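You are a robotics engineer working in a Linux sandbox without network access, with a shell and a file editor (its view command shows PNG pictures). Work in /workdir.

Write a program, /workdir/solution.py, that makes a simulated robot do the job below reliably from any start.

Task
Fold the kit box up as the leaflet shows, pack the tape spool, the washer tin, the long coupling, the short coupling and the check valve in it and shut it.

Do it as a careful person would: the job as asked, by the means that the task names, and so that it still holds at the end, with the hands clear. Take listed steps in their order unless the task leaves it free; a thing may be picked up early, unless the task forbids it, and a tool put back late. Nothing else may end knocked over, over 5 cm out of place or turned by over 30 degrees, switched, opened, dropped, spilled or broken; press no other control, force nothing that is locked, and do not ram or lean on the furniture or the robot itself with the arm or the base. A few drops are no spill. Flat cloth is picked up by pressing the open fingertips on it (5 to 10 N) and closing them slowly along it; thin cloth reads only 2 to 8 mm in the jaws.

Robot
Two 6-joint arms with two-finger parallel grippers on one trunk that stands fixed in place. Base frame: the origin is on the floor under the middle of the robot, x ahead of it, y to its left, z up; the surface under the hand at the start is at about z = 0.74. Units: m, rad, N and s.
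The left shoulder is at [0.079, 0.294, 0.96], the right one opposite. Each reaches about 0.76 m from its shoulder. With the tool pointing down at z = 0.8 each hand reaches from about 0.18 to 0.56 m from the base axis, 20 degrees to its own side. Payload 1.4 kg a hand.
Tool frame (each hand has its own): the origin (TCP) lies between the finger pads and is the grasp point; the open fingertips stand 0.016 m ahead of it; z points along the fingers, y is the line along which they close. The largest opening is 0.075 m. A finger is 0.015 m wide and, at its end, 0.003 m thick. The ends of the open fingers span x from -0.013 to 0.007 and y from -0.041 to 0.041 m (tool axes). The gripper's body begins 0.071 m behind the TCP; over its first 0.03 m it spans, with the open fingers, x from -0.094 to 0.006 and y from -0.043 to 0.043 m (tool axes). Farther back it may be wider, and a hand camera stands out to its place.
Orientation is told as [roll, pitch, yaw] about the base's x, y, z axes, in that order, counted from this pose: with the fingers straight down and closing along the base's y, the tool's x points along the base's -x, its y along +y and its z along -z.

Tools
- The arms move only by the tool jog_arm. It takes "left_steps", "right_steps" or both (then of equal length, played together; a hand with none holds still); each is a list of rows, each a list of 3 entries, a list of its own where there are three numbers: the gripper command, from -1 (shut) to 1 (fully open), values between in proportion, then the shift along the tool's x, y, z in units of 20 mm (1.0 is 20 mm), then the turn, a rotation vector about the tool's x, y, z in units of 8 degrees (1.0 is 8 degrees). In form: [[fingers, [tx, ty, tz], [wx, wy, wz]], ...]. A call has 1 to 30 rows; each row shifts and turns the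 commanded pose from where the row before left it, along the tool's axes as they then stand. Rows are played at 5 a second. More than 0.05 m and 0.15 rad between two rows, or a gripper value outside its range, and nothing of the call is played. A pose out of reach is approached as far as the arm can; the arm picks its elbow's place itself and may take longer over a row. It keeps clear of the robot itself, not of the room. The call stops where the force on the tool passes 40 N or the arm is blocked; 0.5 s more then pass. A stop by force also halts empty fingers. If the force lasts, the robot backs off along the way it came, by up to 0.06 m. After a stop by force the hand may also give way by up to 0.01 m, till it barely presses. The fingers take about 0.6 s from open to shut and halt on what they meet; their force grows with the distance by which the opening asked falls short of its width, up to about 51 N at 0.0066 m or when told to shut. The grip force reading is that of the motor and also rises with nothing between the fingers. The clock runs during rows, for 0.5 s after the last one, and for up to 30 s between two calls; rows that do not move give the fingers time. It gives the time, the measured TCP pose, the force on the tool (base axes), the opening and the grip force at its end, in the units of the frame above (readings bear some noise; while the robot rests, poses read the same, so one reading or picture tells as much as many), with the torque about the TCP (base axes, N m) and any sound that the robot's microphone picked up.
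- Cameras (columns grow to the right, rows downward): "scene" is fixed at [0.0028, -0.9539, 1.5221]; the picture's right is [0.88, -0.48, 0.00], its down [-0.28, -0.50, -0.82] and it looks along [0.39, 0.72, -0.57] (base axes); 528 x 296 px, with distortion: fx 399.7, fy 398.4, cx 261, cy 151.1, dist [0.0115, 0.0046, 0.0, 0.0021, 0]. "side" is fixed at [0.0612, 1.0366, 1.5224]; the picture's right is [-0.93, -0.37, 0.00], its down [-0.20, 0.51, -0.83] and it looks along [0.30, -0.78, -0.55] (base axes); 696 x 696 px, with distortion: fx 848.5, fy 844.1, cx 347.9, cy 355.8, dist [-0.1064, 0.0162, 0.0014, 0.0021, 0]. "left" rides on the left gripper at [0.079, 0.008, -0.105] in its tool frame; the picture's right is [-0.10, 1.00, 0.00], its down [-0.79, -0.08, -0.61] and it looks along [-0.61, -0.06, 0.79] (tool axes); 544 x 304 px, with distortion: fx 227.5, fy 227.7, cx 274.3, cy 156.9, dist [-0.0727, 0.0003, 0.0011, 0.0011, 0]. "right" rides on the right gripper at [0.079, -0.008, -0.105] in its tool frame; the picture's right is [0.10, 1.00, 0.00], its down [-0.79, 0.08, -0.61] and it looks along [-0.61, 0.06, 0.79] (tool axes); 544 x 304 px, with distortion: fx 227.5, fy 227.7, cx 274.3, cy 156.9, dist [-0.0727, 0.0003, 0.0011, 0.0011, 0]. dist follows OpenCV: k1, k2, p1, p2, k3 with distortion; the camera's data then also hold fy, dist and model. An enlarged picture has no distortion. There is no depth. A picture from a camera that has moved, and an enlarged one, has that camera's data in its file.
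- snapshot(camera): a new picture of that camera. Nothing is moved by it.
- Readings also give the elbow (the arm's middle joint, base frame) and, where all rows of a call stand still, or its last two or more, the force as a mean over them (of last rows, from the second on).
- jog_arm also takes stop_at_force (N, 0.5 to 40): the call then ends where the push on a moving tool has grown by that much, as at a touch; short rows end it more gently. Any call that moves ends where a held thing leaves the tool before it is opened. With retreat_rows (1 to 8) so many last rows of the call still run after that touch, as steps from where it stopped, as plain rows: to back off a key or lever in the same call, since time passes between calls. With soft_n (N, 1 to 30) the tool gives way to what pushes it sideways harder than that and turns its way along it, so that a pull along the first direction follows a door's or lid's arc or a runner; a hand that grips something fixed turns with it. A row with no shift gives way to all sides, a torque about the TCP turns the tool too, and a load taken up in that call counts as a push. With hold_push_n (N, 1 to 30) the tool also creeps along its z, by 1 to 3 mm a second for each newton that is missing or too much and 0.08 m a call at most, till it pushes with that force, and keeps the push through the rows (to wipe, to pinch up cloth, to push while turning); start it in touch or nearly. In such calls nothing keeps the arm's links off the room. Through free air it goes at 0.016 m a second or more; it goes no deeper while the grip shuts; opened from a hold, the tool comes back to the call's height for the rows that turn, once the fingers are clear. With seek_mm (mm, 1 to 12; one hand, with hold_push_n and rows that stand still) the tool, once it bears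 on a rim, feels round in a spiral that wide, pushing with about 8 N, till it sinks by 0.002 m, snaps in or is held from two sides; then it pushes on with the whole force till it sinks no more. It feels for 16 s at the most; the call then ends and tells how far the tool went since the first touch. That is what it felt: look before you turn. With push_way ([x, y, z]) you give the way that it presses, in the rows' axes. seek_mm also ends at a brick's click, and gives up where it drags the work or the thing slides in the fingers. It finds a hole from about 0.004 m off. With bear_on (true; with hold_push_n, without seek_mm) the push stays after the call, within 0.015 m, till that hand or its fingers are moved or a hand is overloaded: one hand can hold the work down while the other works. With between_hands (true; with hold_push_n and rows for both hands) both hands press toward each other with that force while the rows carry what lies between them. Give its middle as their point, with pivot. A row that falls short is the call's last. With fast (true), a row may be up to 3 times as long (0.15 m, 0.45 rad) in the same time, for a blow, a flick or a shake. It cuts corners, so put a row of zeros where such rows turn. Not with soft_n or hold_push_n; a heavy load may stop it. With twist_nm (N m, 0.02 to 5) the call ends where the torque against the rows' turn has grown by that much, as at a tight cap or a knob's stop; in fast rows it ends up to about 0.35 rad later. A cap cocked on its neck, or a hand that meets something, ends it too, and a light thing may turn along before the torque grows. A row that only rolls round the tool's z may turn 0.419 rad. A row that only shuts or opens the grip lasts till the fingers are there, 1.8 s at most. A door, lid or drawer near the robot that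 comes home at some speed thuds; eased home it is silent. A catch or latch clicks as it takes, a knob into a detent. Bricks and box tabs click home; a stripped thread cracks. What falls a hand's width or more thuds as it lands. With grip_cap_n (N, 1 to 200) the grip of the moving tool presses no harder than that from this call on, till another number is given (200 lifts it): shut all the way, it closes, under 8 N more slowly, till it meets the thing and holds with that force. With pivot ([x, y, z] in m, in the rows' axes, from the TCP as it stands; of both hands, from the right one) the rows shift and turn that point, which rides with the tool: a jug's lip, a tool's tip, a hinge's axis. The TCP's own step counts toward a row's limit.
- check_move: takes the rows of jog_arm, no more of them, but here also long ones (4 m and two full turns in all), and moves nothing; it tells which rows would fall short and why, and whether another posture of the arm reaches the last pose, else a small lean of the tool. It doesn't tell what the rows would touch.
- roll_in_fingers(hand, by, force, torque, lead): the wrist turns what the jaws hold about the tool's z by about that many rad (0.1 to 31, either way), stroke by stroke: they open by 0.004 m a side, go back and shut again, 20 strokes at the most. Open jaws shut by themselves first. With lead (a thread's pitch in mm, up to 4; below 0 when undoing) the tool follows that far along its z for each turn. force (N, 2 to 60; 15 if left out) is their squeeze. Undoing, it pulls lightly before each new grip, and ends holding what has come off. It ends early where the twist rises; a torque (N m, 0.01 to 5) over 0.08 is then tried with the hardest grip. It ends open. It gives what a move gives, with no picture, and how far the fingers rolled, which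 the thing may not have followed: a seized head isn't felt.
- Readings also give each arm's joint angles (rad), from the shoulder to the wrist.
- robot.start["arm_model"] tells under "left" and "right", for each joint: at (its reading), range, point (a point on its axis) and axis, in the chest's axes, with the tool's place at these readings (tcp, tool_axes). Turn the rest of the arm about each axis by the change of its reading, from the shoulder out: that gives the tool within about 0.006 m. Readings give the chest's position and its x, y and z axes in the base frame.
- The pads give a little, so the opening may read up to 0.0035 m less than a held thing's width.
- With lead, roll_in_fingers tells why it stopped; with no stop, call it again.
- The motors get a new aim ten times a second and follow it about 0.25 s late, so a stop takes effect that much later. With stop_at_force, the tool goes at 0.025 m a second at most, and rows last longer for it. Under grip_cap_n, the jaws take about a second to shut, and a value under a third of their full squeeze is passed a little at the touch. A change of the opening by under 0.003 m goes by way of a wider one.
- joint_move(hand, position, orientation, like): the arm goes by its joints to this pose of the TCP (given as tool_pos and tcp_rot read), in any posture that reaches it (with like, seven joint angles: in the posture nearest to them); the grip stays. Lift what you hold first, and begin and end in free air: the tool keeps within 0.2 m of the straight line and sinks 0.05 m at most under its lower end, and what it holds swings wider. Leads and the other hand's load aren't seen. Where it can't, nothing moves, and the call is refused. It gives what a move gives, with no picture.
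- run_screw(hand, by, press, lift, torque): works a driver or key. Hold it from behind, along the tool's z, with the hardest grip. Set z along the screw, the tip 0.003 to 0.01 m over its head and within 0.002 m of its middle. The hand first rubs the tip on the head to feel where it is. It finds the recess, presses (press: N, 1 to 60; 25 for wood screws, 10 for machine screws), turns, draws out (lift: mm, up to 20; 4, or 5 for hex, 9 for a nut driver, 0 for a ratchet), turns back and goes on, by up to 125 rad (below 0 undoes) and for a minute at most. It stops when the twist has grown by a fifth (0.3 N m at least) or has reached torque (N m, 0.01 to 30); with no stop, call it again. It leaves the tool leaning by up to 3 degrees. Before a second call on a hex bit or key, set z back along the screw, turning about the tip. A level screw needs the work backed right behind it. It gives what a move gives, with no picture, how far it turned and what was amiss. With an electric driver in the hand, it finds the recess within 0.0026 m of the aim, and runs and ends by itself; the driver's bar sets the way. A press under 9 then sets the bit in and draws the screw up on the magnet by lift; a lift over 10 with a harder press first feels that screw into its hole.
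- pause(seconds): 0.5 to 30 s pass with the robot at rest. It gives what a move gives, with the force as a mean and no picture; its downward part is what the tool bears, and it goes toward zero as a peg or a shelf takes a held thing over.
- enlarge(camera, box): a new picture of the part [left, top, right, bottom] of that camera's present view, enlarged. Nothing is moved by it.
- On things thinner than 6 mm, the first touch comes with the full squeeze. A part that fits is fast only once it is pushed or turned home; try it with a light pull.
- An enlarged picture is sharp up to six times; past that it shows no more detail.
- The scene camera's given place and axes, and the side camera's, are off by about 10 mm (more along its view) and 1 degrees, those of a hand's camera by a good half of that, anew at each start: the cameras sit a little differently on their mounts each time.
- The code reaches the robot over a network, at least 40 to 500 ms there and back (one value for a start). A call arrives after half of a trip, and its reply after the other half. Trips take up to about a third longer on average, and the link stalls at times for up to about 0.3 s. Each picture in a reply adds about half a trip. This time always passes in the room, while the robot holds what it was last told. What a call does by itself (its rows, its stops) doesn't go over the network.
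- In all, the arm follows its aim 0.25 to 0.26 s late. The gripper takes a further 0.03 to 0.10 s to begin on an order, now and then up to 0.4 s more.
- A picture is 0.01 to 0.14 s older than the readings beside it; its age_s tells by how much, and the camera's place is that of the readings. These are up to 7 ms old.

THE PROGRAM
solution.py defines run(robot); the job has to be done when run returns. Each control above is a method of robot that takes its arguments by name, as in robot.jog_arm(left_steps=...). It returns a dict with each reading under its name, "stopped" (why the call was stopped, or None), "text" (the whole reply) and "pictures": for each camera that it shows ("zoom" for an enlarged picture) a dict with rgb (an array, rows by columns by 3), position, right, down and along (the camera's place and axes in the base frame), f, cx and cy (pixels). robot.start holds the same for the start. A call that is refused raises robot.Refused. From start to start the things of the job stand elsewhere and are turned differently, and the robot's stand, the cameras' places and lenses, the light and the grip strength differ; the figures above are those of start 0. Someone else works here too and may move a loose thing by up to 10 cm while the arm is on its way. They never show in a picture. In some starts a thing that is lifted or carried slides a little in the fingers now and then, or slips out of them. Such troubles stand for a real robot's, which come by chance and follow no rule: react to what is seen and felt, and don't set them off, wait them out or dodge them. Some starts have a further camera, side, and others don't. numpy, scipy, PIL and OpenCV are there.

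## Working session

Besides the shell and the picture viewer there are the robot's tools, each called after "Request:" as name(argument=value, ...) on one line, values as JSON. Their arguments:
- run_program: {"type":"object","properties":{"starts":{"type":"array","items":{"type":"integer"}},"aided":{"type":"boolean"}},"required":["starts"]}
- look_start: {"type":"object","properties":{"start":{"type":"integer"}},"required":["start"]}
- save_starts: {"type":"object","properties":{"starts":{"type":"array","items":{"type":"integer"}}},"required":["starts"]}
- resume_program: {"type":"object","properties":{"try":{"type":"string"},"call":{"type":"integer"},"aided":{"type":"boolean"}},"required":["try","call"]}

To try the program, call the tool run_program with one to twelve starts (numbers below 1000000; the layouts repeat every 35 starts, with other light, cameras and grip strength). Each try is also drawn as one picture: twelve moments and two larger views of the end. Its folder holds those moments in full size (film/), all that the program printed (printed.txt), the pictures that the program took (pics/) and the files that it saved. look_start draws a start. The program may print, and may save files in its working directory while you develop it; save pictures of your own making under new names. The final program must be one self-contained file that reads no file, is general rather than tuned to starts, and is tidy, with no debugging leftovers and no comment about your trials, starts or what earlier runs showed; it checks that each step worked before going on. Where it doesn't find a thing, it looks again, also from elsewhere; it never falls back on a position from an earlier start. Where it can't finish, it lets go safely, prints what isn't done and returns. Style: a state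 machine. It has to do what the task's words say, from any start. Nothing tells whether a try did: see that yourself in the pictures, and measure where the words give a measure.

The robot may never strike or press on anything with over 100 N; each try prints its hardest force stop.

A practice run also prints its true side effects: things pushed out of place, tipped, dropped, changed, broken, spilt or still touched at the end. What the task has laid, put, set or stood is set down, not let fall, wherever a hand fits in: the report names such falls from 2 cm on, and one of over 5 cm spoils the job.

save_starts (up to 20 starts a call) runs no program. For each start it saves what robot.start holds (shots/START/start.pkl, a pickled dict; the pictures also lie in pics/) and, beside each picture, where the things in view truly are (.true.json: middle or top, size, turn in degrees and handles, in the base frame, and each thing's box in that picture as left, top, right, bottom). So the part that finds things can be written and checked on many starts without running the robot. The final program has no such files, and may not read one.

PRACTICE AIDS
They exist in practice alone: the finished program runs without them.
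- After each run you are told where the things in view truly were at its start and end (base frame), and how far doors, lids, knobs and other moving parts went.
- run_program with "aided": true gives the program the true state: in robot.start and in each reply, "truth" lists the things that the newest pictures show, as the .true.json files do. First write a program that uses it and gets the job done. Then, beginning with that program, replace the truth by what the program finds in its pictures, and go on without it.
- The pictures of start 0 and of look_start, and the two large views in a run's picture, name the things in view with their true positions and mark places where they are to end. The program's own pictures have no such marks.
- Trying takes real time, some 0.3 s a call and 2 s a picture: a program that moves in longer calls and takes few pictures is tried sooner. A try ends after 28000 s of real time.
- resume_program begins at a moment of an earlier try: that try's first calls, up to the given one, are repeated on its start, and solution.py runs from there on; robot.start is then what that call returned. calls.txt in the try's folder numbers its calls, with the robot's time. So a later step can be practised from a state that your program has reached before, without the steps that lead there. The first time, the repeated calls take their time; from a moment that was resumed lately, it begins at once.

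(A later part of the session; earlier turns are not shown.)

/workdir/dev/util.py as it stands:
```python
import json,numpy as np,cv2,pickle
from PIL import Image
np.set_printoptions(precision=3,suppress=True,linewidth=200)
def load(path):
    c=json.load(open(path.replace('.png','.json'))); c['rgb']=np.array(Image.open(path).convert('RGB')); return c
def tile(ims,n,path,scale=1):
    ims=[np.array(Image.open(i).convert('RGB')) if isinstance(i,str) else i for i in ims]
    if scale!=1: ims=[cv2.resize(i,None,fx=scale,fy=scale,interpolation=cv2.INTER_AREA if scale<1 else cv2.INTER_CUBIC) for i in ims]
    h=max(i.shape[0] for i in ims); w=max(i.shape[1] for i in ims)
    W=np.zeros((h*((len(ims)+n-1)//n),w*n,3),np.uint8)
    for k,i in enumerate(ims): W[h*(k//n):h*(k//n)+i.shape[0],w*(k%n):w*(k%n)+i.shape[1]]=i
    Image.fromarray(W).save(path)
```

```bash
cd /workdir; sed -n 1,380p dev/src/3_job.py
```

```text
# ---------------------------------------------------------------- looking about

NEAR, FAR = -1, 1
SIDES = [("side", FAR), ("side", NEAR)]
EARS = [("ear", sx, sy) for sy in (-1, 1) for sx in (FAR, NEAR)]
WINGS = [("wing", NEAR), ("wing", FAR)]
ANY_HEADING = (None, *range(0, 360, 30))
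# Fingertip places and attitudes of the left hand; the right hand takes their mirror images.
HOME = (330, 330, 170), (-45,)
OVERVIEW = (300, 260, 230), (0, -3)
TABLE_VIEWS = [((290, 300, 230), (0, -8)), ((400, 130, 210), (-10, 25)),
               ((430, 340, 200), (10, 25)), ((310, 440, 200), (20, -3, -10))]
# Attitudes and distances from which the flat blank is viewed.
BLANK_VIEWS = [(45, 5, 10, 330), (0, -5, -20, 300), (0, 0, 0, 280), (0, 0, 30, 330), (-45, 25, 0, 330),
               (-90, 0, 25, 310), (-100, 25, 0, 330), (-90, 0, -20, 310), (-60, 0, 0, 390)]


class Bench:
    """What is known about the table, the box and the parts, and ways to find it out."""

    def __init__(self, robot):
        self.driver = Driver(robot)
        self.parts = list_parts()
        self.box = None
        self.table_edge = None
        self.front = self.rear = None       # the arms on the front wall's and the lid's side
        self.searches = 0

    def go_home(self, arm):
        self.driver.travel(arm, Frame(mirror=arm.side).aim(*HOME, opening=0))

    def view_table(self, arm):
        """Pictures of the arm's half of the table; each search takes them from other places."""
        shift = np.array([(0, 0, 0), (25, -50, -30), (10, 45, -50)][self.searches % 3])
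        for point, axes in TABLE_VIEWS:
            self.driver.travel(arm, Frame(mirror=arm.side).aim(point + shift, axes, opening=0))
            yield self.driver.photograph(arm)

    def view_blank(self, arm):
        """Pictures of the blank from many sides."""
        frame = Frame(mirror=arm.side)
        for *axes, distance in BLANK_VIEWS:
            spot = self.box.world((0, 60, 0)) if self.box else (430, 0, 0)
            aim = frame.aim(frame.local(spot), axes, opening=0,
                            by=np.array([79 - 0.37 * distance, 0, 0.93 * distance - 105]))
            for _ in range(20):
                if arm.leeway(aim) > 0.12 and apply(aim.tool, np.vstack(hand_hulls(0)))[:, 0].max() < 560:
                    self.driver.travel(arm, aim)
                    yield self.driver.photograph(arm)
                    break
                aim.tool[:3, 3] += 0.12 * (frame.world((340, 150, 150)) - aim.tool[:3, 3])

    def survey(self):
        """Find the blank, calibrate both arms on it, and find the table's edge and the parts."""
        arms, views, shots = self.driver.arms, [], []
        self.box = None
        for arm in sorted(arms, key=lambda arm: -arm.side * arm.tool[1, 3]):
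            self.go_home(arm)
        for arm in arms:
            for number, picture in enumerate(itertools.chain(self.view_table(arm), self.view_blank(arm))):
                shots.append((arm, arm.joints, picture, number < len(TABLE_VIEWS)))
                blank, camera, information, fitting = max(
                    ((blank, *locate_camera(picture, blank)) for blank in search_blank(picture)),
                    key=lambda found: found[-1])
                if fitting > 0.75 and picture.silhouette(blank.solids())[picture.valid].sum() > 9000:
                    self.box = blank
                    views.append((arm, arm.joints, blank, camera, information))
            self.go_home(arm)
        self.searches += 1
        mirror = np.sign(sum(view[2].mirror for view in views))
        views = [view for view in views if view[2].mirror == mirror]
        if not views:
            raise Setback("the flat box isn't in sight")
        self.box, misfits = calibrate(arms, views)
        log('misfits', [(view[0].name[0], round(misfit, 1)) for view, misfit in zip(views, misfits)])
        if min(sum(view[0] is arm and misfit < 4 for view, misfit in zip(views, misfits)) for arm in arms) < 4:
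            raise Setback("the views of the flat box disagree")
        self.rear, self.front = arms[::self.box.mirror]
        for arm, joints, picture, _ in shots:
            picture.camera = arm.true_pose(joints) @ arm.mount
        self.table_edge = find_table_edge([shot[2] for shot in shots])
        self.note_parts([shot[2] for shot in shots if shot[3]], self.parts, (None,))

    def note_parts(self, pictures, parts, headings):
        """Record where the pictures show the parts."""
        taken = [part.place for part in self.parts if part not in parts and part.place is not None]
        found = find_parts(pictures, parts, headings, taken)
        for part in parts:
            part.place, part.heading = found.get(part, (None, None))

    def find_lost_parts(self):
        """Search the table, half by half, until the place of every part is known."""
        for headings in ((None,), ANY_HEADING, ANY_HEADING):
            for arm in self.driver.arms:
                lost = [part for part in self.parts if part.place is None]
                if not lost:
                    return
                self.go_home(self.driver.other(arm))
                self.note_parts(list(self.view_table(arm)), lost, headings)
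            self.searches += 1
        lost = [part.name for part in self.parts if part.place is None]
        if lost:
            raise Setback("not found: " + ", ".join(lost))

    def take_station(self, arm):
        """Hover where the arm's camera sees its end of the box."""
        box = self.box
        if abs(box.yaw) > 12 or abs(box.y * box.mirror + 70) > 130:
            aim = Frame(mirror=arm.side).aim(*OVERVIEW, opening=0)
        else:
            frame = Frame(np.clip(box.x, 340, 440), box.y, 0, box.mirror)
            aim = (frame.aim((-10, -125, 200), (80,), opening=0) if arm is self.front
                   else frame.aim((-10, 285, 215), (-80,), opening=0))
        self.driver.travel(arm, aim)

    def look(self, unsure=None):
        """Measure the box with both cameras; `unsure` gives ranges for hinges that have moved."""
        for arm in sorted(self.driver.arms, key=lambda arm: arm.side * arm.tool[1, 3]):
            self.take_station(arm)
        pictures = [self.driver.photograph(arm) for arm in self.driver.arms]
        if self.measure(pictures, unsure or {}, 0, 0.7):
            return
        for arm in self.driver.arms:
            self.driver.travel(arm, Frame(mirror=arm.side).aim(*OVERVIEW, opening=0))
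        pictures += [self.driver.photograph(arm) for arm in self.driver.arms]
        if not self.measure(pictures, unsure or {}, 120, 0.45):
            raise Setback("the box doesn't look as it should")

    def measure(self, pictures, unsure, radius, least_fit):
        box = search_box(pictures, self.box, unsure, radius)
        box, fitting = fit_box(pictures, box, [name for name in HINGES if box.angles[name] or name in unsure])
        note_fit(pictures, box, fitting)
        if fitting > least_fit:
            self.box = box
        return fitting > least_fit

    def glance(self, arm):
        """Refine the box's place as seen by a hand that is about to work on it."""
        picture = self.driver.photograph(arm)
        box, fitting = fit_box([picture], self.box, [], leeway=1.5)
        note_fit([picture], box, fitting)
        if fitting < 0.4:
            raise Setback("the box has moved")
        self.box = box


# ---------------------------------------------------------------- folding

class Folder(Bench):
    """The hand movements that fold the box. Places are given in the box's axes."""

    def slim(self, arm, lean=10, tilt=26):
        """An attitude that leaves the other hand the most room."""
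        return (10, lean, -tilt) if arm is self.front else (-10, lean, tilt)

    def on_panel(self, panel, point, fingers, across, lean=0, **details):
        """An aim with the fingers in a panel's plane, one on each side of it."""
        z, x = np.r_[fingers, 0], np.r_[across, 0]
        axes = panel[:3, :3] @ np.c_[x, np.cross(z, x), z] @ spin((0, -1, 0), lean)
        return self.box.aim(apply(panel, (*point, CARD / 2)), axes, **details)

    def require_card(self, arm, what):
        if not 1 < arm.gap < 6:
            raise Setback(f"the {what} isn't in the fingers")

    @contextlib.contextmanager
    def holding_down(self, arm, spot, push):
        """Pin the box to the table with one hand's fingertips."""
        def aim(height, force=0):
            return box.aim((*spot, height), self.slim(arm), force=(0, 0, -force), opening=0)

        box = self.box
        self.driver.travel(arm, aim(90))
        self.driver.go(arm, aim(10))
        self.driver.go(arm, aim(3), aim(1, push / 2), aim(0, push), stride=4)
        yield
        self.driver.go(arm, aim(2, 6), aim(6), aim(100))

    def usual_place(self, y):
        """The box's x, y and yaw for most work; y is counted toward the lid's side."""
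        return np.array([max(385, self.table_edge + 100), y * self.box.mirror, 0.0])

    def bring(self, y, least_x=0, most_x=np.inf, tolerance=15):
        """Slide the box square to the robot, to a y counted toward the lid's side."""
        goal = self.usual_place(y)
        goal[0] = np.clip(goal[0], least_x + 6, most_x - 6)
        for attempt in range(6):
            box = self.box
            if (np.abs(goal - (box.x, box.y, box.yaw)) < np.array([12, tolerance, 4]) * (1 + attempt / 4)).all() \
                    and least_x <= box.x <= most_x:
                return
            if box.angles["side", NEAR] > 60:
                self.carry_by_wall(goal)
            else:
                self.drag(goal)
            self.look()
        raise Setback("the box won't slide into place")

    def drag(self, goal):
        """Slide the flat blank toward a goal (x, y, yaw) under one fingertip of each hand."""
        def stage(share):
            moved = box.changed([], start + share * (goal - start))
            moved.x -= max(0, far_side(moved) - farthest)
            return moved

        def far_side(blank):
            return np.vstack(blank.solids())[:, 0].max()

        def fingertip(arm, share, height=0, push=0, sliding=False):
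            spot, axes = touches[arm]
            point = stage(share).world((*spot, height))
            way = (stage(share + 0.01).world((*spot, height)) - point) * (1, box.mirror, 1)
            force = push * (0.4 * sliding * way / (np.linalg.norm(way) + 0.02) - UP)
            return level.aim(level.local(point), axes, force=force, opening=0)

        def options(arm, share):
            for spot in itertools.product((0, -55, 55), (-160, -100, -30, 40, 100, 170, 240)):
                points = [stage(part).world((*spot, 30)) for part in (0, share)]
                if min(point[0] for point in points) > self.table_edge + 25:
                    for axes in (self.slim(arm, *slant) for slant in ((8, 12), (12, 22), (24, 16), (-5, 15))):
                        if all(arm.leeway(level.aim(level.local(point), axes)) > 0.2 for point in points):
                            yield spot, axes
                            break

        box, arms = self.box, (self.front, self.rear)
        start, level = np.array([box.x, box.y, box.yaw]), Frame(mirror=box.mirror)
        farthest = max(far_side(box), far_side(box.changed([], goal)))
        for share in (1, 0.5, 0.25):
            pairs = [pair for pair in itertools.product(*(options(arm, share) for arm in arms))
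                     if pair[1][0][1] - pair[0][0][1] >= 200]
            if pairs:
                break
        else:
            raise Setback("the blank is out of reach")
        touches = dict(zip(arms, min(pairs, key=lambda pair: np.abs(
            np.array([pair[0][0], pair[1][0]]) - [(0, -40), (0, 180)]).sum())))
        for arm in arms:
            self.driver.travel(arm, fingertip(arm, 0, 40))
        self.driver.move({arm: [fingertip(arm, 0, 8), fingertip(arm, 0, 3), fingertip(arm, 0, 2, 8)]
                          for arm in arms}, 8)
        count = int(np.abs((goal - start) * (1, 1, 3)).max() * share / 7) + 2
        self.driver.move({arm: [fingertip(arm, part, 2, 8, True) for part in np.linspace(0, share, count)]
                          + [fingertip(arm, share, 2, 5), fingertip(arm, share, 4)] for arm in arms})
        self.box = stage(share)
        self.driver.move({arm: [fingertip(arm, share, 40)] for arm in arms})

    def carry_by_wall(self, goal=None, tipping=0):
        """Grip the near wall and move the box to a goal (x, y, yaw).

        On the way it is tipped about the front (above 0) or back wall's crease, which bends
        that crease against the table.
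        """
        def aim(tip=0, height=0, **details):
            crease = about(np.array([0, -np.sign(tipping) * HALF_Y, CARD / 2]), (1, 0, 0), tip)
            return self.on_panel(pose(height * UP) @ crease @ fold(("side", NEAR), 90), (-116, -13), (1, 0),
                                 (0, 1 if arm is self.rear else -1), **details)

        driver, box = self.driver, self.box
        arm = self.rear if tipping < 0 or (not tipping and box.y * box.mirror > 30) else self.front
        self.go_home(driver.other(arm))
        driver.travel(arm, aim(0, 85, opening=50))
        driver.go(arm, aim())
        driver.go(arm, *[aim(opening=0)] * 4)
        self.require_card(arm, "side wall")
        if tipping:
            driver.go(arm, *[aim(tip, force=(0, 0, -3)) for tip in np.linspace(0, tipping, 7)[1:]])
            driver.go(arm, *[aim(tip) for tip in np.linspace(tipping, 0, 5)[1:]])
        if goal is not None:
            self.box = box.changed([], goal)
            driver.go(arm, aim(), stride=12)
        driver.go(arm, *[aim(opening=35)] * 3, aim(0, 100))

    def crease(self, arm, edge, inward, yaw, lean, opening):
        """Start a fold in a flat panel; returns whether the pinch held to the end.

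        One finger stands on the table at the panel's edge, the other pins the card behind the
        crease; they squeeze, and the hand tips over the inner finger.
        """
        def outer(gap):
            return np.array([TIP[0], -sign * gap / 2, TIP[2]])

        def inner(gap):
            return outer(-gap)

        def by_outer(height, tilt=-5, gap=opening, **details):
            return self.box.aim(np.r_[edge, height] - 4 * inward, (yaw, lean, sign * tilt), outer(gap), **details)

        def by_inner(tilt, gap, height=0, push=0, **details):
            return self.box.aim(pivot + height * UP, (yaw, lean, sign * tilt), inner(gap),
                                force=-push * UP, **details)

        driver, inward, push = self.driver, np.r_[inward, 0], 20
        sign = np.sign(attitude(yaw)[:, 1] @ inward)
        driver.travel(arm, by_outer(60, opening=opening))
        self.glance(arm)
        driver.go(arm, by_outer(22), by_outer(12), by_outer(8))
        driver.settle(arm)
        driver.go(arm, by_outer(0), by_outer(-0.5, force=-push / 2 * UP), by_outer(-1, force=-push * UP), stride=4)
        driver.go(arm, *[by_outer(-1, 6 * share - 5, opening - min(15, 30 * share), force=-push * UP,
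                                  force_at=(0, sign * (80 * min(share, 0.75) - 33), TIP[2]),
                                  opening=opening - 30 * share) for share in np.arange(1, 10) / 9], grip=16)
        gap = arm.gap
        pivot = self.box.local(apply(arm.tool, inner(gap) * (1, self.box.mirror, 1)))
        trace = [(round(arm.gap), round(arm.squeeze))]
        for tilt in range(3, 39, 7):
            driver.go(arm, by_inner(tilt, gap, push=push, opening=0), twist=0.04, grip=16 + tilt % 2 * 0.3)
            trace.append((round(arm.gap), round(arm.squeeze)))
            if arm.squeeze < 3:
                break
            pivot, gap = pivot - inward * (gap - arm.gap), arm.gap
        held = arm.squeeze >= 3
        log('  pinch', edge, held, trace)
        driver.go(arm, by_inner(tilt, gap, push=10, opening=gap + 5), by_inner(tilt, gap + 5, push=4),
                  by_inner(tilt, gap + 5, 10, opening=gap + 15), by_inner(10, gap, 70))
        return held

    def push_over(self, arm, name, along, yaw, lean, tilt=0, force=0, end=160, presses=0):
        """Push a started panel upright with the shut fingers, then press it over several times."""
        def at_edge(angle, effort=1.0):
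            cos, sin = cos_sin(angle)
            rise = max(0, 40 - angle)
            push = effort * (2.7 + angle / 70) / cos_sin(90 - angle - rise)[0]
            return self.box.aim(hinge + width * (UP * sin - inward * cos) - UP * overlap - 3 * inward, axes, pad,
                                force=push * (np.array([inward, UP]).T @ cos_sin(rise)))

        def at_face(angle, radius, push=0):
            cos, sin = cos_sin(angle)
            normal = inward * sin + UP * cos
            return self.box.aim(hinge + radius * (UP * sin - inward * cos) - CARD / 2 * normal, axes, pad,
                                force=push * normal, opening=0)

        def outside(height):
            return self.box.aim(hinge - inward * (width + 10) + UP * height, axes, opening=0)

        driver, (_, point, axis), first = self.driver, HINGES[name], self.box.angles[name]
        width = WALL if name in SIDES else FLAP
        hinge, inward = np.r_[point + along * np.abs(axis), CARD / 2], np.cross(np.r_[axis, 0], UP)
        sign = np.sign(attitude(yaw)[:, 1] @ inward)
        axes, pad = (yaw, lean, sign * tilt), (TIP[0], 3 * sign, TIP[2])
        overlap, radius = min(14, width * cos_sin(first)[1] - 1), width - 12
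        in_touch = first < 70 or not presses
        if in_touch:
            driver.travel(arm, outside(85))
            driver.go(arm, outside(width * cos_sin(first)[1] - overlap))
            driver.go(arm, at_edge(first, 0), at_edge(first, 0.5), at_edge(first + 5), at_edge(first + 15),
                      at_edge(max(45, first + 20)), stride=5)
            driver.go(arm, at_edge(max(60, first + 20)), at_edge(max(80, first + 20)), stride=8)
        else:
            driver.travel(arm, at_face(60, 95))
        if not presses:
            driver.go(arm, *[at_edge(92, 1.2)] * 2, stride=8)
            driver.go(arm, at_edge(70, 0.4), at_edge(45, 0), at_edge(30, 0), outside(85))
        for _ in range(presses):
            if not in_touch:
                driver.go(arm, at_face(60, 80), at_face(60, radius))
            steps = ((90, 4 if in_touch else 2), (110, 4), (125, 6), (140, 7), (end, 8), (end, force), (end, force))
            driver.go(arm, *[at_face(angle, radius, push) for angle, push in steps], stride=10)
            driver.go(arm, at_face(end, radius, 4), at_face(130, radius - 3, 2), at_face(110, radius - 5, 1),
                      at_face(90, radius - 5), at_face(70, radius - 5), at_face(80, 85), stride=8)
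            in_touch = False

    def fold_ear(self, arm, name):
        """Grip an ear from above and bend it well past square, twice."""
        def aim(angle, height=0, outward=0, **details):
            return self.on_panel(pose((sx * outward, 0, height)) @ fold(name, 87, angle),
                                 (sx * 119, sy * (73 + radius)), (-sx, 0), (0, sx * sy), lean, **details)

        driver, (_, sx, sy) = self.driver, name
        lean, radius, first, outward = (15, 36, -15, 5) if sx == FAR else (0, 27, 14, 20)
        if self.box.angles[name] > 20:
            first, outward = self.box.angles[name], 0
        driver.travel(arm, aim(first, 55, outward, opening=72))
        driver.go(arm, aim(first, 0, outward))
        driver.go(arm, aim(first, 0, outward / 2, opening=30), *[aim(first, opening=0)] * 4, grip=30)
        log('  ear gap', arm.gap)
        driver.go(arm, *[aim(angle) for angle in (*range(25, 146, 15), 150, 130, 110, 90, 110, 130, 150)
                         if angle > first])
        self.require_card(arm, "ear")
        driver.go(arm, *[aim(angle) for angle in range(130, 75, -10)], *[aim(80, opening=35)] * 3,
                  aim(80, 55), grip=FULL_GRIP)
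```

```bash
cd /workdir; sed -n 381,700p dev/src/3_job.py
```

```text
        self.box.angles[name] = 78

    def roll_front_wall(self):
        """Raise the front wall, roll the inner wall over the ears and squeeze its tabs home."""
        def aim(y, z, tilt=0, opening=0, force=(0, 0), **details):
            return self.box.aim((-30, y, z), (0, 22, tilt), (3, opening / 2, TIP[2]), force=(0, *force),
                                opening=opening, **details)

        def astride(y, z, tilt=0, opening=0, force=(0, 0), **details):
            return self.box.aim((-30, y, z), (0, 22, tilt), (3, 0, TIP[2]), force=(0, *force),
                                opening=opening, **details)

        def raising(angle, tilt, push=2):
            (cos, sin), (cos_tilt, sin_tilt) = cos_sin(angle), cos_sin(tilt)
            return aim(-HALF_Y - 106 * cos - 20 * sin_tilt - 6 * cos_tilt,
                       CARD / 2 + 106 * sin - 20 * cos_tilt + 6 * sin_tilt, tilt,
                       force=(push * (sin + cos / 2), 0.7 * push * cos))

        def rolling(angle, opening):
            cos, sin = cos_sin(angle)
            return aim(-HALF_Y + 30 * sin - 2 * cos, 53 + 30 * cos + 2 * sin, 0, opening,
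                       (4.5 * cos + 1, -4.5 * sin))

        driver, arm, first = self.driver, self.front, self.box.angles["front"]
        driver.travel(arm, aim(-205, 90, -30))
        driver.go(arm, aim(-205, 60, -35), aim(-195, 22, -35), raising(first, -35, 0))
        driver.go(arm, raising(first + 8, -35), raising(45, -32), raising(60, -25), raising(75, -12),
                  raising(90, 0), stride=10)
        driver.go(arm, rolling(0, 0), rolling(30, 20), rolling(60, 55), stride=10)
        driver.go(arm, rolling(90, 60), stride=7)
        driver.clicks = 0
        driver.go(arm, *[aim(-47, 38, 0, 60, (1.5, -8))] * 2, *[aim(-47, 36, 0, 38, (1.5, -8))] * 2, stride=7)
        driver.go(arm, *[aim(-52, 14, 0, 28, (2, -9))] * 3, stride=7)
        driver.go(arm, *[aim(-73, 14, force=(2, -2))] * 6, stride=7)
        log('  squeezed', arm.gap, driver.clicks)
        driver.go(arm, *[astride(-71, 14, 0, 16, (2, 0))] * 2, *[astride(-71, 31, 0, 16, (2, 3))] * 2, stride=7)
        driver.go(arm, *[astride(-73, 31, force=(2, 0))] * 5, grip=30)
        for tilt in (8, 16, 24):
            driver.go(arm, astride(-73 - 10 * cos_sin(tilt)[1], 31, tilt, force=(0, -8), torque=(-0.5, 0, 0)),
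                      twist=0.05)
            log('  seat', arm.gap, driver.clicks)
        driver.go(arm, astride(-70, 31, 10, 20), astride(-66, 31, 0, 35), astride(-66, 95, 0, 35), grip=FULL_GRIP)

    def press_wall_top(self):
        def aim(height, push=0):
            return self.box.aim((0, -70, height), (80, 5), force=(0, 0, -push), opening=0)

        self.driver.travel(self.front, aim(90))
        self.driver.go(self.front, aim(60))
        self.driver.go(self.front, aim(54, 10), aim(53, 20), aim(53, 20), stride=5)
        self.driver.go(self.front, aim(54, 5), aim(56), aim(90))

    def raise_lid(self):
        """Lift the lid over the box until its flap hangs above the front wall."""
        def aim(y, z, tilt=0, force=(0, 0), **details):
            return self.box.aim((0, y, z), (0, 10, tilt), force=(0, *force), **details)

        def lifting(angle, tilt, push=1.2):
            (cos, sin), (cos_tilt, sin_tilt) = cos_sin(angle), cos_sin(tilt)
            return aim(HALF_Y + 195 * cos - 22 * sin_tilt + 8 * cos_tilt,
                       CARD / 2 + 195 * sin - 22 * cos_tilt - 8 * sin_tilt, tilt,
                       (-push * (sin + cos / 2), 0.7 * push * cos))

        def lowering(angle):
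            cos, sin = cos_sin(angle)
            return aim(HALF_Y - 105 * sin + 4 * cos, 52.5 + 105 * cos + 2 * sin, min(25, angle + 5),
                       (-2 * cos, -2 * sin))

        driver, front, rear, first = self.driver, self.front, self.rear, self.box.angles["back"]
        driver.travel(rear, aim(335, 150, 45, opening=0))
        driver.travel(front, aim(-73, 100, opening=30))
        driver.go(front, aim(-73, 30))
        driver.go(front, *[aim(-73, 30, opening=0)] * 4, aim(-73, 30, force=(0, -10)))
        if not 5 < front.gap < 14:
            raise Setback("the front wall isn't in the fingers")
        driver.go(rear, aim(320, 55, 50), lifting(first, 50, 0))
        driver.go(rear, lifting(first + 8, 48), lifting(45, 35), lifting(60, 25), lifting(75, 12),
                  lifting(90, 0), stride=15)
        driver.go(rear, lowering(0), lowering(10))
        driver.go(front, aim(-73, 30), *[aim(-73, 30, opening=30)] * 3, aim(-75, 68), aim(-115, 68, -30),
                  aim(-100, 42, -35, opening=0), aim(-83, 38, -35))
        driver.go(rear, *map(lowering, (25, 40, 50, 62)))

    def tuck_flap(self):
        """Fold the flap in with one fingertip while the other hand backs the box, and shut the lid."""
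        def at_flap(y, z, push=0, press=0):
            return box.aim((0, y, z), (0, 10, -32), flap_tip, force=(0, push, -press), opening=0)

        def at_back(y, z, push=0, tilt=31, press=0):
            return box.aim((0, y, z), (0, 10, tilt), back_tip, force=(0, -push, -press),
                           torque=(0.066 * press, 0, 0), opening=FULL_OPENING)

        def reached(arm, tip):
            return box.local(apply(arm.tool, np.multiply(tip, (1, box.mirror, 1))))

        driver, box, front, rear = self.driver, self.box, self.front, self.rear
        flap_tip, back_tip = (TIP[0], 3, TIP[2]), (TIP[0], FULL_OPENING / 2, TIP[2])
        driver.go(front, at_flap(-118, 46), at_flap(-123, 126), at_flap(-70, 128))
        driver.go(front, at_flap(-69, 112), at_flap(-73, 96, 0.3, 1), at_flap(-76, 82, 0.7, 1.3), stride=8)
        driver.go(rear, box.aim((0, 0, 135), (0, 10, 25)), at_back(95, 110), at_back(92, 60), at_back(90, 40),
                  at_back(83, 40))
        for y, push in ((-72, 2), (-66, 3.5), (-60, 4.5), (-55, 5), (-53, 5.4), (-53, 6), (-53, 6.6),
                        (-53, 7.3), (-53, 8)):
            driver.move({front: [at_flap(y, 80, push, 1.3)], rear: [at_back(82, 40, push, 31, max(0, push - 4))]}, 6)
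            log('  tuck', reached(front, flap_tip).round(), reached(rear, back_tip).round())
            if reached(rear, back_tip)[1] - reached(front, flap_tip)[1] < 135:
                break
        driver.move({front: [at_flap(y - 4, 64, push, 1.5)], rear: [at_back(82, 40, push, 21, 4)]}, 6, 0.03)
        driver.move({front: [at_flap(-70, 64)], rear: [at_back(84, 40, 0, 21, 3)]}, 6)
        driver.go(front, at_flap(-85, 70), at_flap(-80, 105), at_flap(-52, 100), at_flap(-52, 85))
        driver.move({front: [at_flap(-54, 54, 0, 6)], rear: [at_back(95, 70)]}, 10)
        driver.go(front, at_flap(-54, 54, 0, 9), stride=10)
        driver.go(front, at_flap(-54, 56), at_flap(-54, 80), at_flap(-100, 160), stride=10)
        driver.go(rear, at_back(170, 170))


# ---------------------------------------------------------------- moving the parts

class Packer(Folder):
    """The hand movements that pick up and set down the parts."""

    def room(self, aim, opening, part):
        """How far the hand stays from the table, the raised panels and the other parts."""
        hulls = hand_hulls(opening)
        points = apply(aim.tool, np.vstack([np.linspace(first, second, 6) for hull in hulls
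                                            for first, second in itertools.combinations(hull, 2)]))
        gaps = [3 * apply(aim.tool, hulls[-1])[:, 2].min()]
        for other in self.parts:
            if other is not part and other.place is not None:
                aside = np.linalg.norm(points[:, :2] - other.place, axis=1) - other.extent
                gaps.append(np.maximum(aside, points[:, 2] - other.height).min())
        edges = carry(self.box.panel_poses()[EDGE_PANELS], EDGE_POINTS)
        gaps.append(cKDTree(points).query(edges[edges[:, 2] > 25])[0].min(initial=np.inf) - 4)
        return min(gaps)

    def choose_attitude(self, arm, part, place, opening, heading=None):
        """The best (yaw, lean) to hold the part at a place, or None if it is out of reach."""
        outward = np.degrees(np.arctan2(*(place - arm.points[0, :2])[::-1]))
        turns = range(-100, 101, 20) if heading is None else [
            wrap(heading + turn - outward) for turn in (0, 90, 180, 270, -20, 20, 160, 200)]
        options = []
        for turn, lean in itertools.product(turns, (-5, 5, 14, 22, 30, 36, 42)):
            if place[0] > 520 and (lean < 20 or abs(turn) > 60):
                continue
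            grasp = Grasp(place, part.grip_height, outward + turn, lean)
            leeway = min(arm.leeway(grasp.aim(opening=opening)), arm.leeway(grasp.hover(opening)))
            if leeway > 0.03:
                along = 0 if heading is None else abs(cos_sin(outward + turn - heading)[1])
                options.append((min(self.room(grasp.aim(), opening, part), 10) + 30 * min(leeway, 0.15)
                                - abs(turn) / 50 - abs(lean - 14) / 12 - 6 * along, grasp))
        return max(options, key=lambda option: option[0])[1] if options else None

    def pull_closer(self, arm, part):
        """Slide a part that is too far off to grasp with a fingertip on its top."""
        def aim(inward, height, push=0, pull=0):
            return Frame().aim(np.r_[part.place - inward * way, part.height + height],
                               (outward - 90 * arm.side, 0, -55 * arm.side),
                               force=np.r_[-pull * way, -push], opening=0)

        way = part.place - arm.points[0, :2]
        outward, distance = np.degrees(np.arctan2(way[1], way[0])), np.linalg.norm(way)
        way, first = way / distance, -part.radius / 3
        while arm.leeway(aim(first, 15)) < 0.02 and first < part.radius:
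            first += 3
        self.driver.travel(arm, aim(130, 110))
        self.driver.go(arm, aim(first, 15))
        self.driver.go(arm, aim(first, 3), aim(first, 1, 5), aim(first + 5, 1, 5, 2),
                       aim(max(40, distance - 610), 1, 5, 2), stride=6)
        self.driver.go(arm, aim(max(40, distance - 610), 30), aim(130, 110))

    def approach(self, part):
        """Hover over a part with open fingers and see it from there; returns arm and grasp."""
        for _ in range(6):
            self.find_lost_parts()
            arm = self.driver.arms[int(part.place[1] < 0)]
            self.go_home(self.driver.other(arm))
            opening = min(FULL_OPENING, 2 * part.extent + 24)
            grasp = self.choose_attitude(arm, part, part.place, opening, part.heading)
            if grasp is None:
                self.pull_closer(arm, part)
                part.place = None
                continue
            self.driver.travel(arm, grasp.hover(opening))
            picture = self.driver.photograph(arm)
            patch = Patch(picture, part.place)
            score, place = patch.match(part, part.heading, 25) if patch.in_view else (0, None)
            log('  close-up', part.name, round(score, 2), place, grasp.axes)
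            if score < part.least_match + 0.05:
                self.note_parts([picture], [part], ANY_HEADING)
                continue
            shift, part.place = np.linalg.norm(place - part.place), place
            if shift < 10:
                grasp.place = place
                return arm, grasp
        raise Setback(f"the {part.name} can't be made out")

    def pick(self, arm, part, grasp):
        self.driver.go(arm, grasp.aim(part.height + 6), stride=15)
        self.driver.go(arm, grasp.aim(8), grasp.aim(3), stride=10)
        self.driver.settle(arm)
        self.driver.go(arm, grasp.aim(), *[grasp.aim(opening=0)] * 6, grip=25)
        log('  grip', part.name, arm.gap, arm.squeeze)
        if not 1.1 * part.radius < arm.gap < 2 * part.extent + 8:
            self.driver.go(arm, *[grasp.aim(opening=2 * part.extent + 20)] * 3, grasp.hover(), grip=FULL_GRIP)
            raise Setback(f"the {part.name} isn't in the fingers")

    def hurdle(self, part, place):
        """The height of what stands near a place."""
        edges = carry(self.box.panel_poses()[EDGE_PANELS], EDGE_POINTS)
        heights = [other.height for other in self.parts if other is not part and other.place is not None
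                   and np.linalg.norm(other.place - place) < 110]
        return max([0, *heights, *edges[np.linalg.norm(edges[:, :2] - place, axis=1) < 95, 2]])

    def transfer(self, part, choose_place):
        """Pick a part up and set it down at the (x, y, z) that choose_place(part, arm) gives."""
        driver = self.driver
        arm, source = self.approach(part)
        *place, floor = choose_place(part, arm)
        goal = self.choose_attitude(arm, part, np.array(place), 2 * part.radius + 14)
        if goal is None:
            raise Setback(f"there is no way to set the {part.name} down")
        goal.height += floor
        stages = [Grasp(source.place + share * (goal.place - source.place), source.height,
                        *(source.axes + share * (goal.axes - source.axes))) for share in np.linspace(0, 1, 13)]
        lifts = np.array([self.hurdle(part, stage.place) + 18 for stage in stages])
        lifts = np.minimum(np.maximum.accumulate(lifts), np.maximum.accumulate(lifts[::-1])[::-1])
        self.pick(arm, part, source)
        try:
            driver.go(arm, *[stage.aim(lift) for stage, lift in zip(stages, lifts)], carrying=True, stride=25)
            driver.go(arm, goal.aim(15), goal.aim(6), goal.aim(0, force=(0, 0, -2)), stride=12, carrying=True)
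        except Setback:
            part.place = apply(arm.tool, TIP)[:2]
            raise
        driver.go(arm, *[goal.aim(opening=arm.gap + 14)] * 3, goal.aim(max(lifts[-1], 60)), grip=FULL_GRIP)
        part.place = goal.place
        if part.heading is not None:
            part.heading += goal.axes[0] - source.axes[0]

    def distance_to_others(self, part, place):
        return min(np.linalg.norm(other.place - place) - other.extent - part.extent
                   for other in self.parts if other is not part)

    def parking_place(self, part, arm):
        places = [np.array([x, y * arm.side]) for y in (385, 420, 455)
                  for x in np.arange(max(300, self.table_edge + 60), 520, 20)]
        return *max(places, key=lambda place: min(self.distance_to_others(part, place), 55)
                    - np.linalg.norm(place - part.place) / 20), 0

    def packing_place(self, part, arm):
        shifts = sorted(itertools.product(range(-120, 121, 4), range(-80, 81, 4)), key=np.linalg.norm)
        for spot in np.add(shifts, part.slot):
            place = self.box.world((*spot, CARD))
            if self.is_inside(part, place[:2], 2) and self.distance_to_others(part, place[:2]) > 6:
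                return place
        raise Setback(f"there is no room for the {part.name}")

    def is_inside(self, part, place, margin=0):
        return (np.abs(self.box.local((*place, 0))[:2] - (0, 2)) + part.extent + margin < (78, 58)).all()

    def is_in_the_way(self, part):
        edges = carry(self.box.panel_poses()[EDGE_PANELS], EDGE_POINTS)
        return ((part.place[0] < 680 and abs(part.place[1]) < 355)
                or np.linalg.norm(edges[:, :2] - part.place, axis=1).min() < 50)


class Grasp:
    """A place and attitude (yaw, lean) of the fingertips at a part."""

    def __init__(self, place, height, *axes):
        self.place, self.height, self.axes = place, height, np.array(axes, float)

    def aim(self, lift=0, **details):
        """The aim `lift` higher; an outstretched hand draws back as it rises."""
        back = np.array(cos_sin(self.axes[0])) * lift * np.clip(self.axes[1] - 25, 0, 15) / 30
        return Frame().aim((*(self.place - back), self.height + lift), self.axes, **details)

    def hover(self, opening=None):
        return self.aim(85, opening=opening)
```

```bash
cd /workdir; cat dev/src/4_states.py dev/src/9_dev.py; cat dev/hand.py; cat dev/off.py
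```

```text
# ---------------------------------------------------------------- the job

class State(enum.Enum):
    """The steps of the job in their order, each with the tries that it may take."""

    SURVEY = "finding the box and the parts", 3
    CLEAR = "clearing room to fold", 16
    CREASE_SIDES = "creasing the side walls", 10
    FOLD_SIDES = "standing the side walls up", 6
    FOLD_EARS = "folding the ears in", 6
    CREASE_FRONT = "creasing the front wall", 5
    ROLL_FRONT = "rolling the front wall over", 4
    CREASE_LID = "creasing the lid's wings and flap", 12
    FOLD_LID = "standing the lid's wings and flap up", 6
    CREASE_BACK = "creasing the back wall", 5
    PACK = "packing the parts", 18
    SHUT = "shutting the lid", 4
    DONE = "", 0


class Job(Packer):
    """The state machine. Each state's method does one piece of work and names the next state."""

    def on_survey(self):
        self.survey()
        return State.CLEAR

    def on_clear(self):
        self.find_lost_parts()
        in_the_way = [part for part in self.parts if self.is_in_the_way(part)]
        if in_the_way:
            self.transfer(max(in_the_way, key=lambda part: abs(part.place[1]) - part.place[0]), self.parking_place)
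            return State.CLEAR
        self.look()
        return State.CREASE_SIDES

    def crease_until_held(self, name, *pinch):
        if any(self.crease(*pinch) for _ in range(3)):
            self.box.angles[name] = 17
        self.look({name: (0, 45)})

    def on_crease_sides(self):
        if self.box.angles["side", NEAR] < 12:
            self.bring(-110, least_x=self.table_edge + 154, tolerance=25)
            self.crease_until_held(("side", NEAR), self.front, (-142.2, 0), (1, 0), 90, 0, 73)
        elif self.box.angles["side", FAR] < 12:
            self.bring(-120, most_x=412)
            self.crease_until_held(("side", FAR), self.front, (142.2, -20), (-1, 0), 90, 8, 73)
        else:
            return State.FOLD_SIDES
        return State.CREASE_SIDES

    def on_fold_sides(self):
        low = [name for name in SIDES if self.box.angles[name] < 85]
        if not low:
            return State.FOLD_EARS
        if min(self.box.angles[name] for name in low) < 10:
            return State.CREASE_SIDES
        self.bring(-110, tolerance=28)
        with self.holding_down(self.rear, (-10, 58), 21):
            for name in low:
                far = name[1] == FAR
                self.push_over(self.front, name, -50, 90, 5, 3 * far, 22 + 3 * far, presses=3)
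                self.box.angles[name] = 88
        self.look({**dict.fromkeys(SIDES, (0, 110)), **dict.fromkeys(EARS, (-50, 30))})
        return State.FOLD_SIDES

    def on_fold_ears(self):
        out = [name for name in EARS if self.box.angles[name] < 55]
        if not out:
            return State.CREASE_FRONT
        self.bring(-40)
        for sy, arm in ((-1, self.front), (1, self.rear)):
            if any(name[2] == sy for name in out):
                self.go_home(arm)
                with self.holding_down(self.driver.other(arm), (0, -112 * sy), 13):
                    for name in out:
                        if name[2] == sy:
                            self.fold_ear(arm, name)
        self.look(dict.fromkeys(EARS, (-50, 90)))
        return State.FOLD_EARS

    def on_crease_front(self):
        if self.box.angles["front"] > 14:
            return State.ROLL_FRONT
        self.bring(-40, tolerance=25)
        self.carry_by_wall(self.usual_place(-40), tipping=55)
        self.box.angles["front"] = 21
        self.look({"front": (0, 45)})
        return State.CREASE_FRONT

    def on_roll_front(self):
        self.bring(-40)
        with self.holding_down(self.rear, (-10, 45), 20):
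            self.roll_front_wall()
        self.box.angles.update(front=90, top=85, inner=95)
        self.look({"front": (20, 100)})
        if self.box.angles["front"] < 80:
            raise Setback("the front wall has sprung back")
        self.press_wall_top()
        return State.CREASE_LID

    def on_crease_lid(self):
        if self.box.angles["wing", NEAR] < 12:
            self.bring(-40, least_x=self.table_edge + 146, tolerance=25)
            self.crease_until_held(("wing", NEAR), self.rear, (-130, 214), (1, 0), -90, 0, 65)
        elif self.box.angles["wing", FAR] < 12:
            self.bring(-40, tolerance=25)
            self.crease_until_held(("wing", FAR), self.rear, (130, 214), (-1, 0), -90, 12, 65)
        elif self.box.angles["flap"] < 12:
            self.bring(-40, tolerance=25)
            self.crease_until_held("flap", self.rear, (15, 313.3), (0, -1), 0, 0, 65)
        else:
            return State.FOLD_LID
        return State.CREASE_LID

    def on_fold_lid(self):
        low = [name for name in (*WINGS, "flap") if self.box.angles[name] < (40 if name == "flap" else 87)]
        if not low:
            return State.CREASE_BACK
        if min(self.box.angles[name] for name in low) < 10:
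            return State.CREASE_LID
        self.bring(-40, tolerance=25)
        with self.holding_down(self.front, (0, 145), 21):
            for name in low:
                if name == "flap":
                    self.push_over(self.rear, name, 0, 0, 10)
                else:
                    self.push_over(self.rear, name, 222, -90, 22, force=10, end=170, presses=1)
                self.box.angles[name] = 50 if name == "flap" else 93
        self.look(dict.fromkeys(low, (0, 110)))
        return State.FOLD_LID

    def on_crease_back(self):
        if self.box.angles["back"] > 8:
            return State.PACK
        self.bring(-40, tolerance=25)
        self.carry_by_wall(self.usual_place(-30), tipping=-45)
        self.box.angles["back"] = 13
        self.look({"back": (0, 30)})
        return State.CREASE_BACK

    def on_pack(self):
        for part in self.parts:
            if not part.packed:
                self.transfer(part, self.packing_place)
                part.packed = True
                return State.PACK
        self.look()
        return State.SHUT

    def on_shut(self):
        self.bring(-45, tolerance=25)
        self.raise_lid()
        self.tuck_flap()
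        self.box.angles.update(back=90, lid=90, flap=90)
        self.look({"back": (30, 95), "lid": (20, 95)})
        if self.box.angles["back"] + self.box.angles["lid"] < 170:
            raise Setback("the lid has sprung open")
        return State.DONE

    def let_go(self):
        """Stop pressing, set down what a hand holds, open the fingers and lift both hands."""
        driver = self.driver
        driver.move({arm: [Aim(arm.tool, arm.wrench / 2), Aim(arm.tool)] for arm in driver.arms})
        for arm in driver.arms:
            tool = arm.tool.copy()
            if arm.gap > 14 and arm.squeeze > 8 and not arm.opening:
                tool[2, 3] -= apply(tool, TIP)[2] - 6
                driver.go(arm, Aim(tool), stride=10)
            raised = pose(tool[:3, 3] + max(0, 110 - tool[2, 3]) * (UP - tool[:3, 2]) / 2, tool[:3, :3])
            opening = min(FULL_OPENING, arm.gap + 20 * (arm.gap > 1))
            driver.go(arm, *[Aim(tool, opening=opening)] * 3, Aim(raised), grip=FULL_GRIP)

    def step(self, state):
        """Run one state; after a setback, let go and stay in it."""
        try:
            return getattr(self, "on_" + state.name.lower())()
        except Setback as setback:
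            print(f"While {state.value[0]}: {setback}.")
        with contextlib.suppress(Setback):
            self.let_go()
            if state not in (State.SURVEY, State.CLEAR):
                self.look()
        return state

    def work(self, state=State.SURVEY):
        tries = dict.fromkeys(State, 0)
        while tries[state] < state.value[1]:
            tries[state] += 1
            state = self.step(state)
        with contextlib.suppress(Setback):
            for arm in self.driver.arms:
                self.go_home(arm)
        left = list(State)[list(State).index(state):-1]
        print("Not done: " + "; ".join(step.value[0] for step in left) + "." if left
              else "The box is folded, packed and shut.")


def run(robot):
    Job(robot).work()


# ======================= development harness (not in the final file)
import pickle, base64, io, time, traceback, builtins
np.set_printoptions(precision=1, suppress=True, linewidth=200, legacy='1.25')
LOGF = open('log.txt', 'w')
def log(*a): builtins.print(*a, file=LOGF, flush=True)
def print(*a): log('PRINT', *a); builtins.print(*a)
class _P(pickle.Pickler):
    def persistent_id(s, o):
        if isinstance(o, Recorder): return 'ROBOT'
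        return o.__name__ if isinstance(o, type) and globals().get(o.__name__) is o and o.__module__ == Arm.__module__ else None
class _U(pickle.Unpickler):
    def persistent_load(s, n): return globals().get(n)
def dumps(o):
    f = io.BytesIO(); _P(f).dump(o); return f.getvalue()
def loads(b): return _U(io.BytesIO(b)).load()
REC = dict(calls=[], pics=[], fits=[]); TRUTH = {}; OLD = {}
TN = {'front': 'front wall', 'top': 'wall top', 'inner': 'inner wall', 'back': 'back wall', 'lid': 'lid', 'flap': 'lid flap'}
def tname(n, mirror):
    if n in TN: return 'kit box ' + TN[n]
    s = 'kit box ' + ('left' if n[1] * mirror < 0 else 'right')
    return s + {'side': ' side', 'wing': ' lid wing', 'ear': (' front ear' if n[-1] < 0 else ' back ear')}[n[0]]
def short(n): return n if n in TN else n[0][0].upper() + 'nf'[n[1] > 0] + ('FB'[n[2] > 0] if len(n) > 2 else '')
def true_box(tr):
    k = tr['kit box']; m = 1 if abs(k['yaw']) < 90 else -1
    b = Box(k['centre'][0] * 1000, k['centre'][1] * 1000, k['yaw'] if m > 0 else wrap(k['yaw'] + 180), m)
    b.angles = {n: tr.get(tname(n, m), {}).get('now', 0) for n in HINGES}; return b
def note_fit(pictures, box, fitting):
    REC['fits'].append(dict(pics=[p.index for p in pictures], box=box, fitting=fitting, before=copy.deepcopy(ROBOT.job.box)))
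    t = true_box(TRUTH) if 'kit box' in TRUTH else None
    log(f'  FIT#{len(REC["fits"]) - 1} {fitting:.2f} {box.x:.1f} {box.y:.1f} {box.yaw:.1f}', f'({t.x:.0f} {t.y:.0f} {t.yaw:.0f})' if t else '',
        *[f'{short(n)}={a:.0f}' + (f'({t.angles[n]:.0f})' if t else '') for n, a in box.angles.items() if len(pictures) > 1 and (a or t and abs(t.angles[n]) > 3)])
class Recorder:
    def __init__(s, robot):
        s.robot = robot; s.start = robot.start; s.Refused = robot.Refused; s.n = 0; s.job = None; s.clock = 0
        for t in robot.start.get('truth') or []: TRUTH[t['name']] = t
    def __getattr__(s, name):
        def f(**k):
            r = getattr(s.robot, name)(**k); s.n += 1; s.clock = r.get('clock', s.clock)
            for t in r.get('truth') or []: TRUTH[t['name']] = t
            x = [l for l in r['text'].split('\n') if not l.startswith(('left_', 'right_', 'chest', 'clock')) and 'allow a turn' not in l and 'stops so far' not in l]
            fr = [f for f in traceback.extract_stack() if f.name not in ('f', 'call', 'play', 'move', 'go', 'travel', 'settle', 'photograph')][-1]
            if x and name == 'jog_arm': log('   TEXT', s.n, fr.name, [l[:130] for l in x])
            if 'kit box' in TRUTH and name == 'jog_arm':
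                t = true_box(TRUTH); now = {**{short(n): a for n, a in t.angles.items()}, 'x': t.x, 'y': t.y, 'yaw': t.yaw}
                ch = {n: a for n, a in now.items() if abs(a - OLD.get(n, 0)) >= 2}; OLD.update(ch)
                if ch: log('    .', s.n, fr.name, *[f'{n}={a:.0f}' for n, a in ch.items()])
            arms = {a.name: dict(wanted=a.wanted, heading=a.heading, wrench=a.wrench, command=a.command) for a in s.job.driver.arms} if s.job else None
            REC['calls'].append(dict(n=s.n, name=name, by=fr.name, args={a: b if name != 'jog_arm' or not a.endswith('steps') else len(b) for a, b in k.items()}, arms=arms, r={a: b for a, b in r.items() if a not in ('pictures', 'truth')}))
            return r
        return f
_init = Picture.__init__
def _rec_init(s, raw, camera, blockers):
    _init(s, raw, camera, blockers); s.index = len(REC['pics'])
    REC['pics'].append(dict(raw={k: v for k, v in raw.items() if k != 'rgb'}, camera=camera, blockers=blockers, truth=dict(TRUTH), call=len(REC['calls']) - 1))
Picture.__init__ = _rec_init
class Halt(Exception): pass
_step = Job.step
def _rec_step(s, state):
    open(f'state_{ROBOT.n}.pkl', 'wb').write(dumps((s, state.name, ROBOT.n, TRUTH)))
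    log('==', state.name, 'call', ROBOT.n, 'clock', ROBOT.clock, 'real', round(time.time() - T0))
    if state.name == STOP: raise Halt
    return _step(s, state)
Job.step = _rec_step
def run(robot):
    global ROBOT, T0
    ROBOT = Recorder(robot); T0 = time.time(); job = None
    REC['start'] = {k: v for k, v in robot.start.items() if k != 'pictures'}
    try:
        if STATE:
            job, name, ROBOT.n, tr = loads(base64.b64decode(STATE)); TRUTH.update(tr)
        else: job, name = Job(ROBOT), 'SURVEY'
        ROBOT.job = job; job.work(State[name])
    except Halt: pass
    except Exception: log(traceback.format_exc()); print('EXC')
    finally:
        log('END clock', ROBOT.clock, 'real', round(time.time() - T0)); REC['job'] = job; open('rec.pkl', 'wb').write(dumps(REC))
import numpy as np, itertools
from scipy.spatial import ConvexHull, cKDTree
def _box(x,y,z): return np.array(list(itertools.product(x,y,z)),float)
def _cyl(c,r,z): return np.array([(c+r*np.cos(a),r*np.sin(a),zz) for a in np.arange(0,6.28,.4) for zz in z])
def hulls(w):
    H={}
    for s in(1,-1):
        f=lambda L:np.array([(x,s*(w/2+y),z) for x0,x1,t,z in L for x in(x0,x1) for y in(0,t)],float)
        H['tip%d'%s]=f([(-9,6,3,16),(-24,6,7,-8)]); H['mid%d'%s]=f([(-24,6,7,-8),(-55,6,17,-42)]); H['root%d'%s]=f([(-55,6,17,-42),(-94,6,23,-62),(-94,6,23,-71)])
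    H['rail']=_box((-84,-3),(-43,43),(-90,-71)); H['motor']=_cyl(-44,29,(-90,-195)); H['plug']=_box((-92,-70),(-15,15),(-118,-90))
    H['stalk']=np.r_[_box((-15,),(-5,5),(-133,-123)),_box((79,),(-10,10),(-120,-110))]; H['cam']=_box((69,102),(-20,20),(-130,-97))
    return H
def surf(V,step=3.):
    P=[]
    for a,b,c in V[ConvexHull(V).simplices]:
        n=int(max(np.linalg.norm(a-b),np.linalg.norm(a-c),np.linalg.norm(b-c))/step)+1
        P+=[a+(b-a)*i/n+(c-a)*j/n for i in range(n+1) for j in range(n+1-i)]
    P=np.array(P); return P[np.unique((P/step*1.3).round(),axis=0,return_index=True)[1]]
_C={}
def cloud(w,step=3.):
    if (w,step) not in _C:
        H=hulls(w); S=[surf(v,step) for v in H.values()]
        P=np.vstack(S)/1000; _C[w,step]=P,np.repeat(list(H),[len(s) for s in S]),cKDTree(P)
    return _C[w,step]
def gap(A,wa,B,wb):
    Pa,na,ta=cloud(wa); Pb,nb,_=cloud(wb,6.); M=np.linalg.inv(A)@B
    d,i=ta.query(Pb@M[:3,:3].T+M[:3,3],distance_upper_bound=.07); j=d.argmin()
    return (round(d[j]*1000,1),str(na[i[j]]),str(nb[j])) if np.isfinite(d[j]) else (70.,'','')
"""offline access to recorded runs, with the present sources"""
import os,sys,glob,pickle,json
sys.path.insert(0,'/workdir/dev')
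from PIL import Image
from util import tile
os.makedirs('/tmp/off',exist_ok=True); os.chdir('/tmp/off'); STATE=None; STOP=None
exec(''.join(open(f).read() for f in sorted(glob.glob('/workdir/dev/src/*.py'))))
os.chdir('/workdir'); np.set_printoptions(legacy='1.25')
class Run:
    def __init__(s,d):
        s.d=d=glob.glob(f'/workdir/runs/{d}')[0]; s.rec=loads(open(d+'/rec.pkl','rb').read()); s.pics=s.rec['pics']; s.calls=s.rec['calls']; s.job=s.rec['job']
        f=[x for x in sorted(glob.glob(d+'/pics/*.png'),key=lambda x:int(x.split('/')[-1].split('_')[0])) if '/000_' not in x and ('left' in x.split('/')[-1] or 'right' in x.split('/')[-1])]
        s.files=f[len(f)-len(s.pics):]
    def hand(s,i): return s.files[i].split('_')[-1][:-4]
    def rgb(s,i): return np.array(Image.open(s.files[i]).convert('RGB'))
    def picture(s,i,camera=None):
        p=s.pics[i]; r=Picture(dict(p['raw'],rgb=s.rgb(i)),p['camera'],p['blockers']); REC['pics'].clear()
        if camera is not None: r.camera=camera
        return r
def draw(p,box=None,camera=None):
    im=np.clip(p.rgb,0,255).astype(np.uint8); im[~p.valid]=im[~p.valid]//2+np.uint8([0,0,70])
    if box is not None:
        for T,(n,o) in zip(box.panel_poses(),PANELS): cv2.polylines(im,[np.int32(16*p.project(apply(T,o),camera))],True,(255,0,0),1,cv2.LINE_AA,4)
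    return im
```

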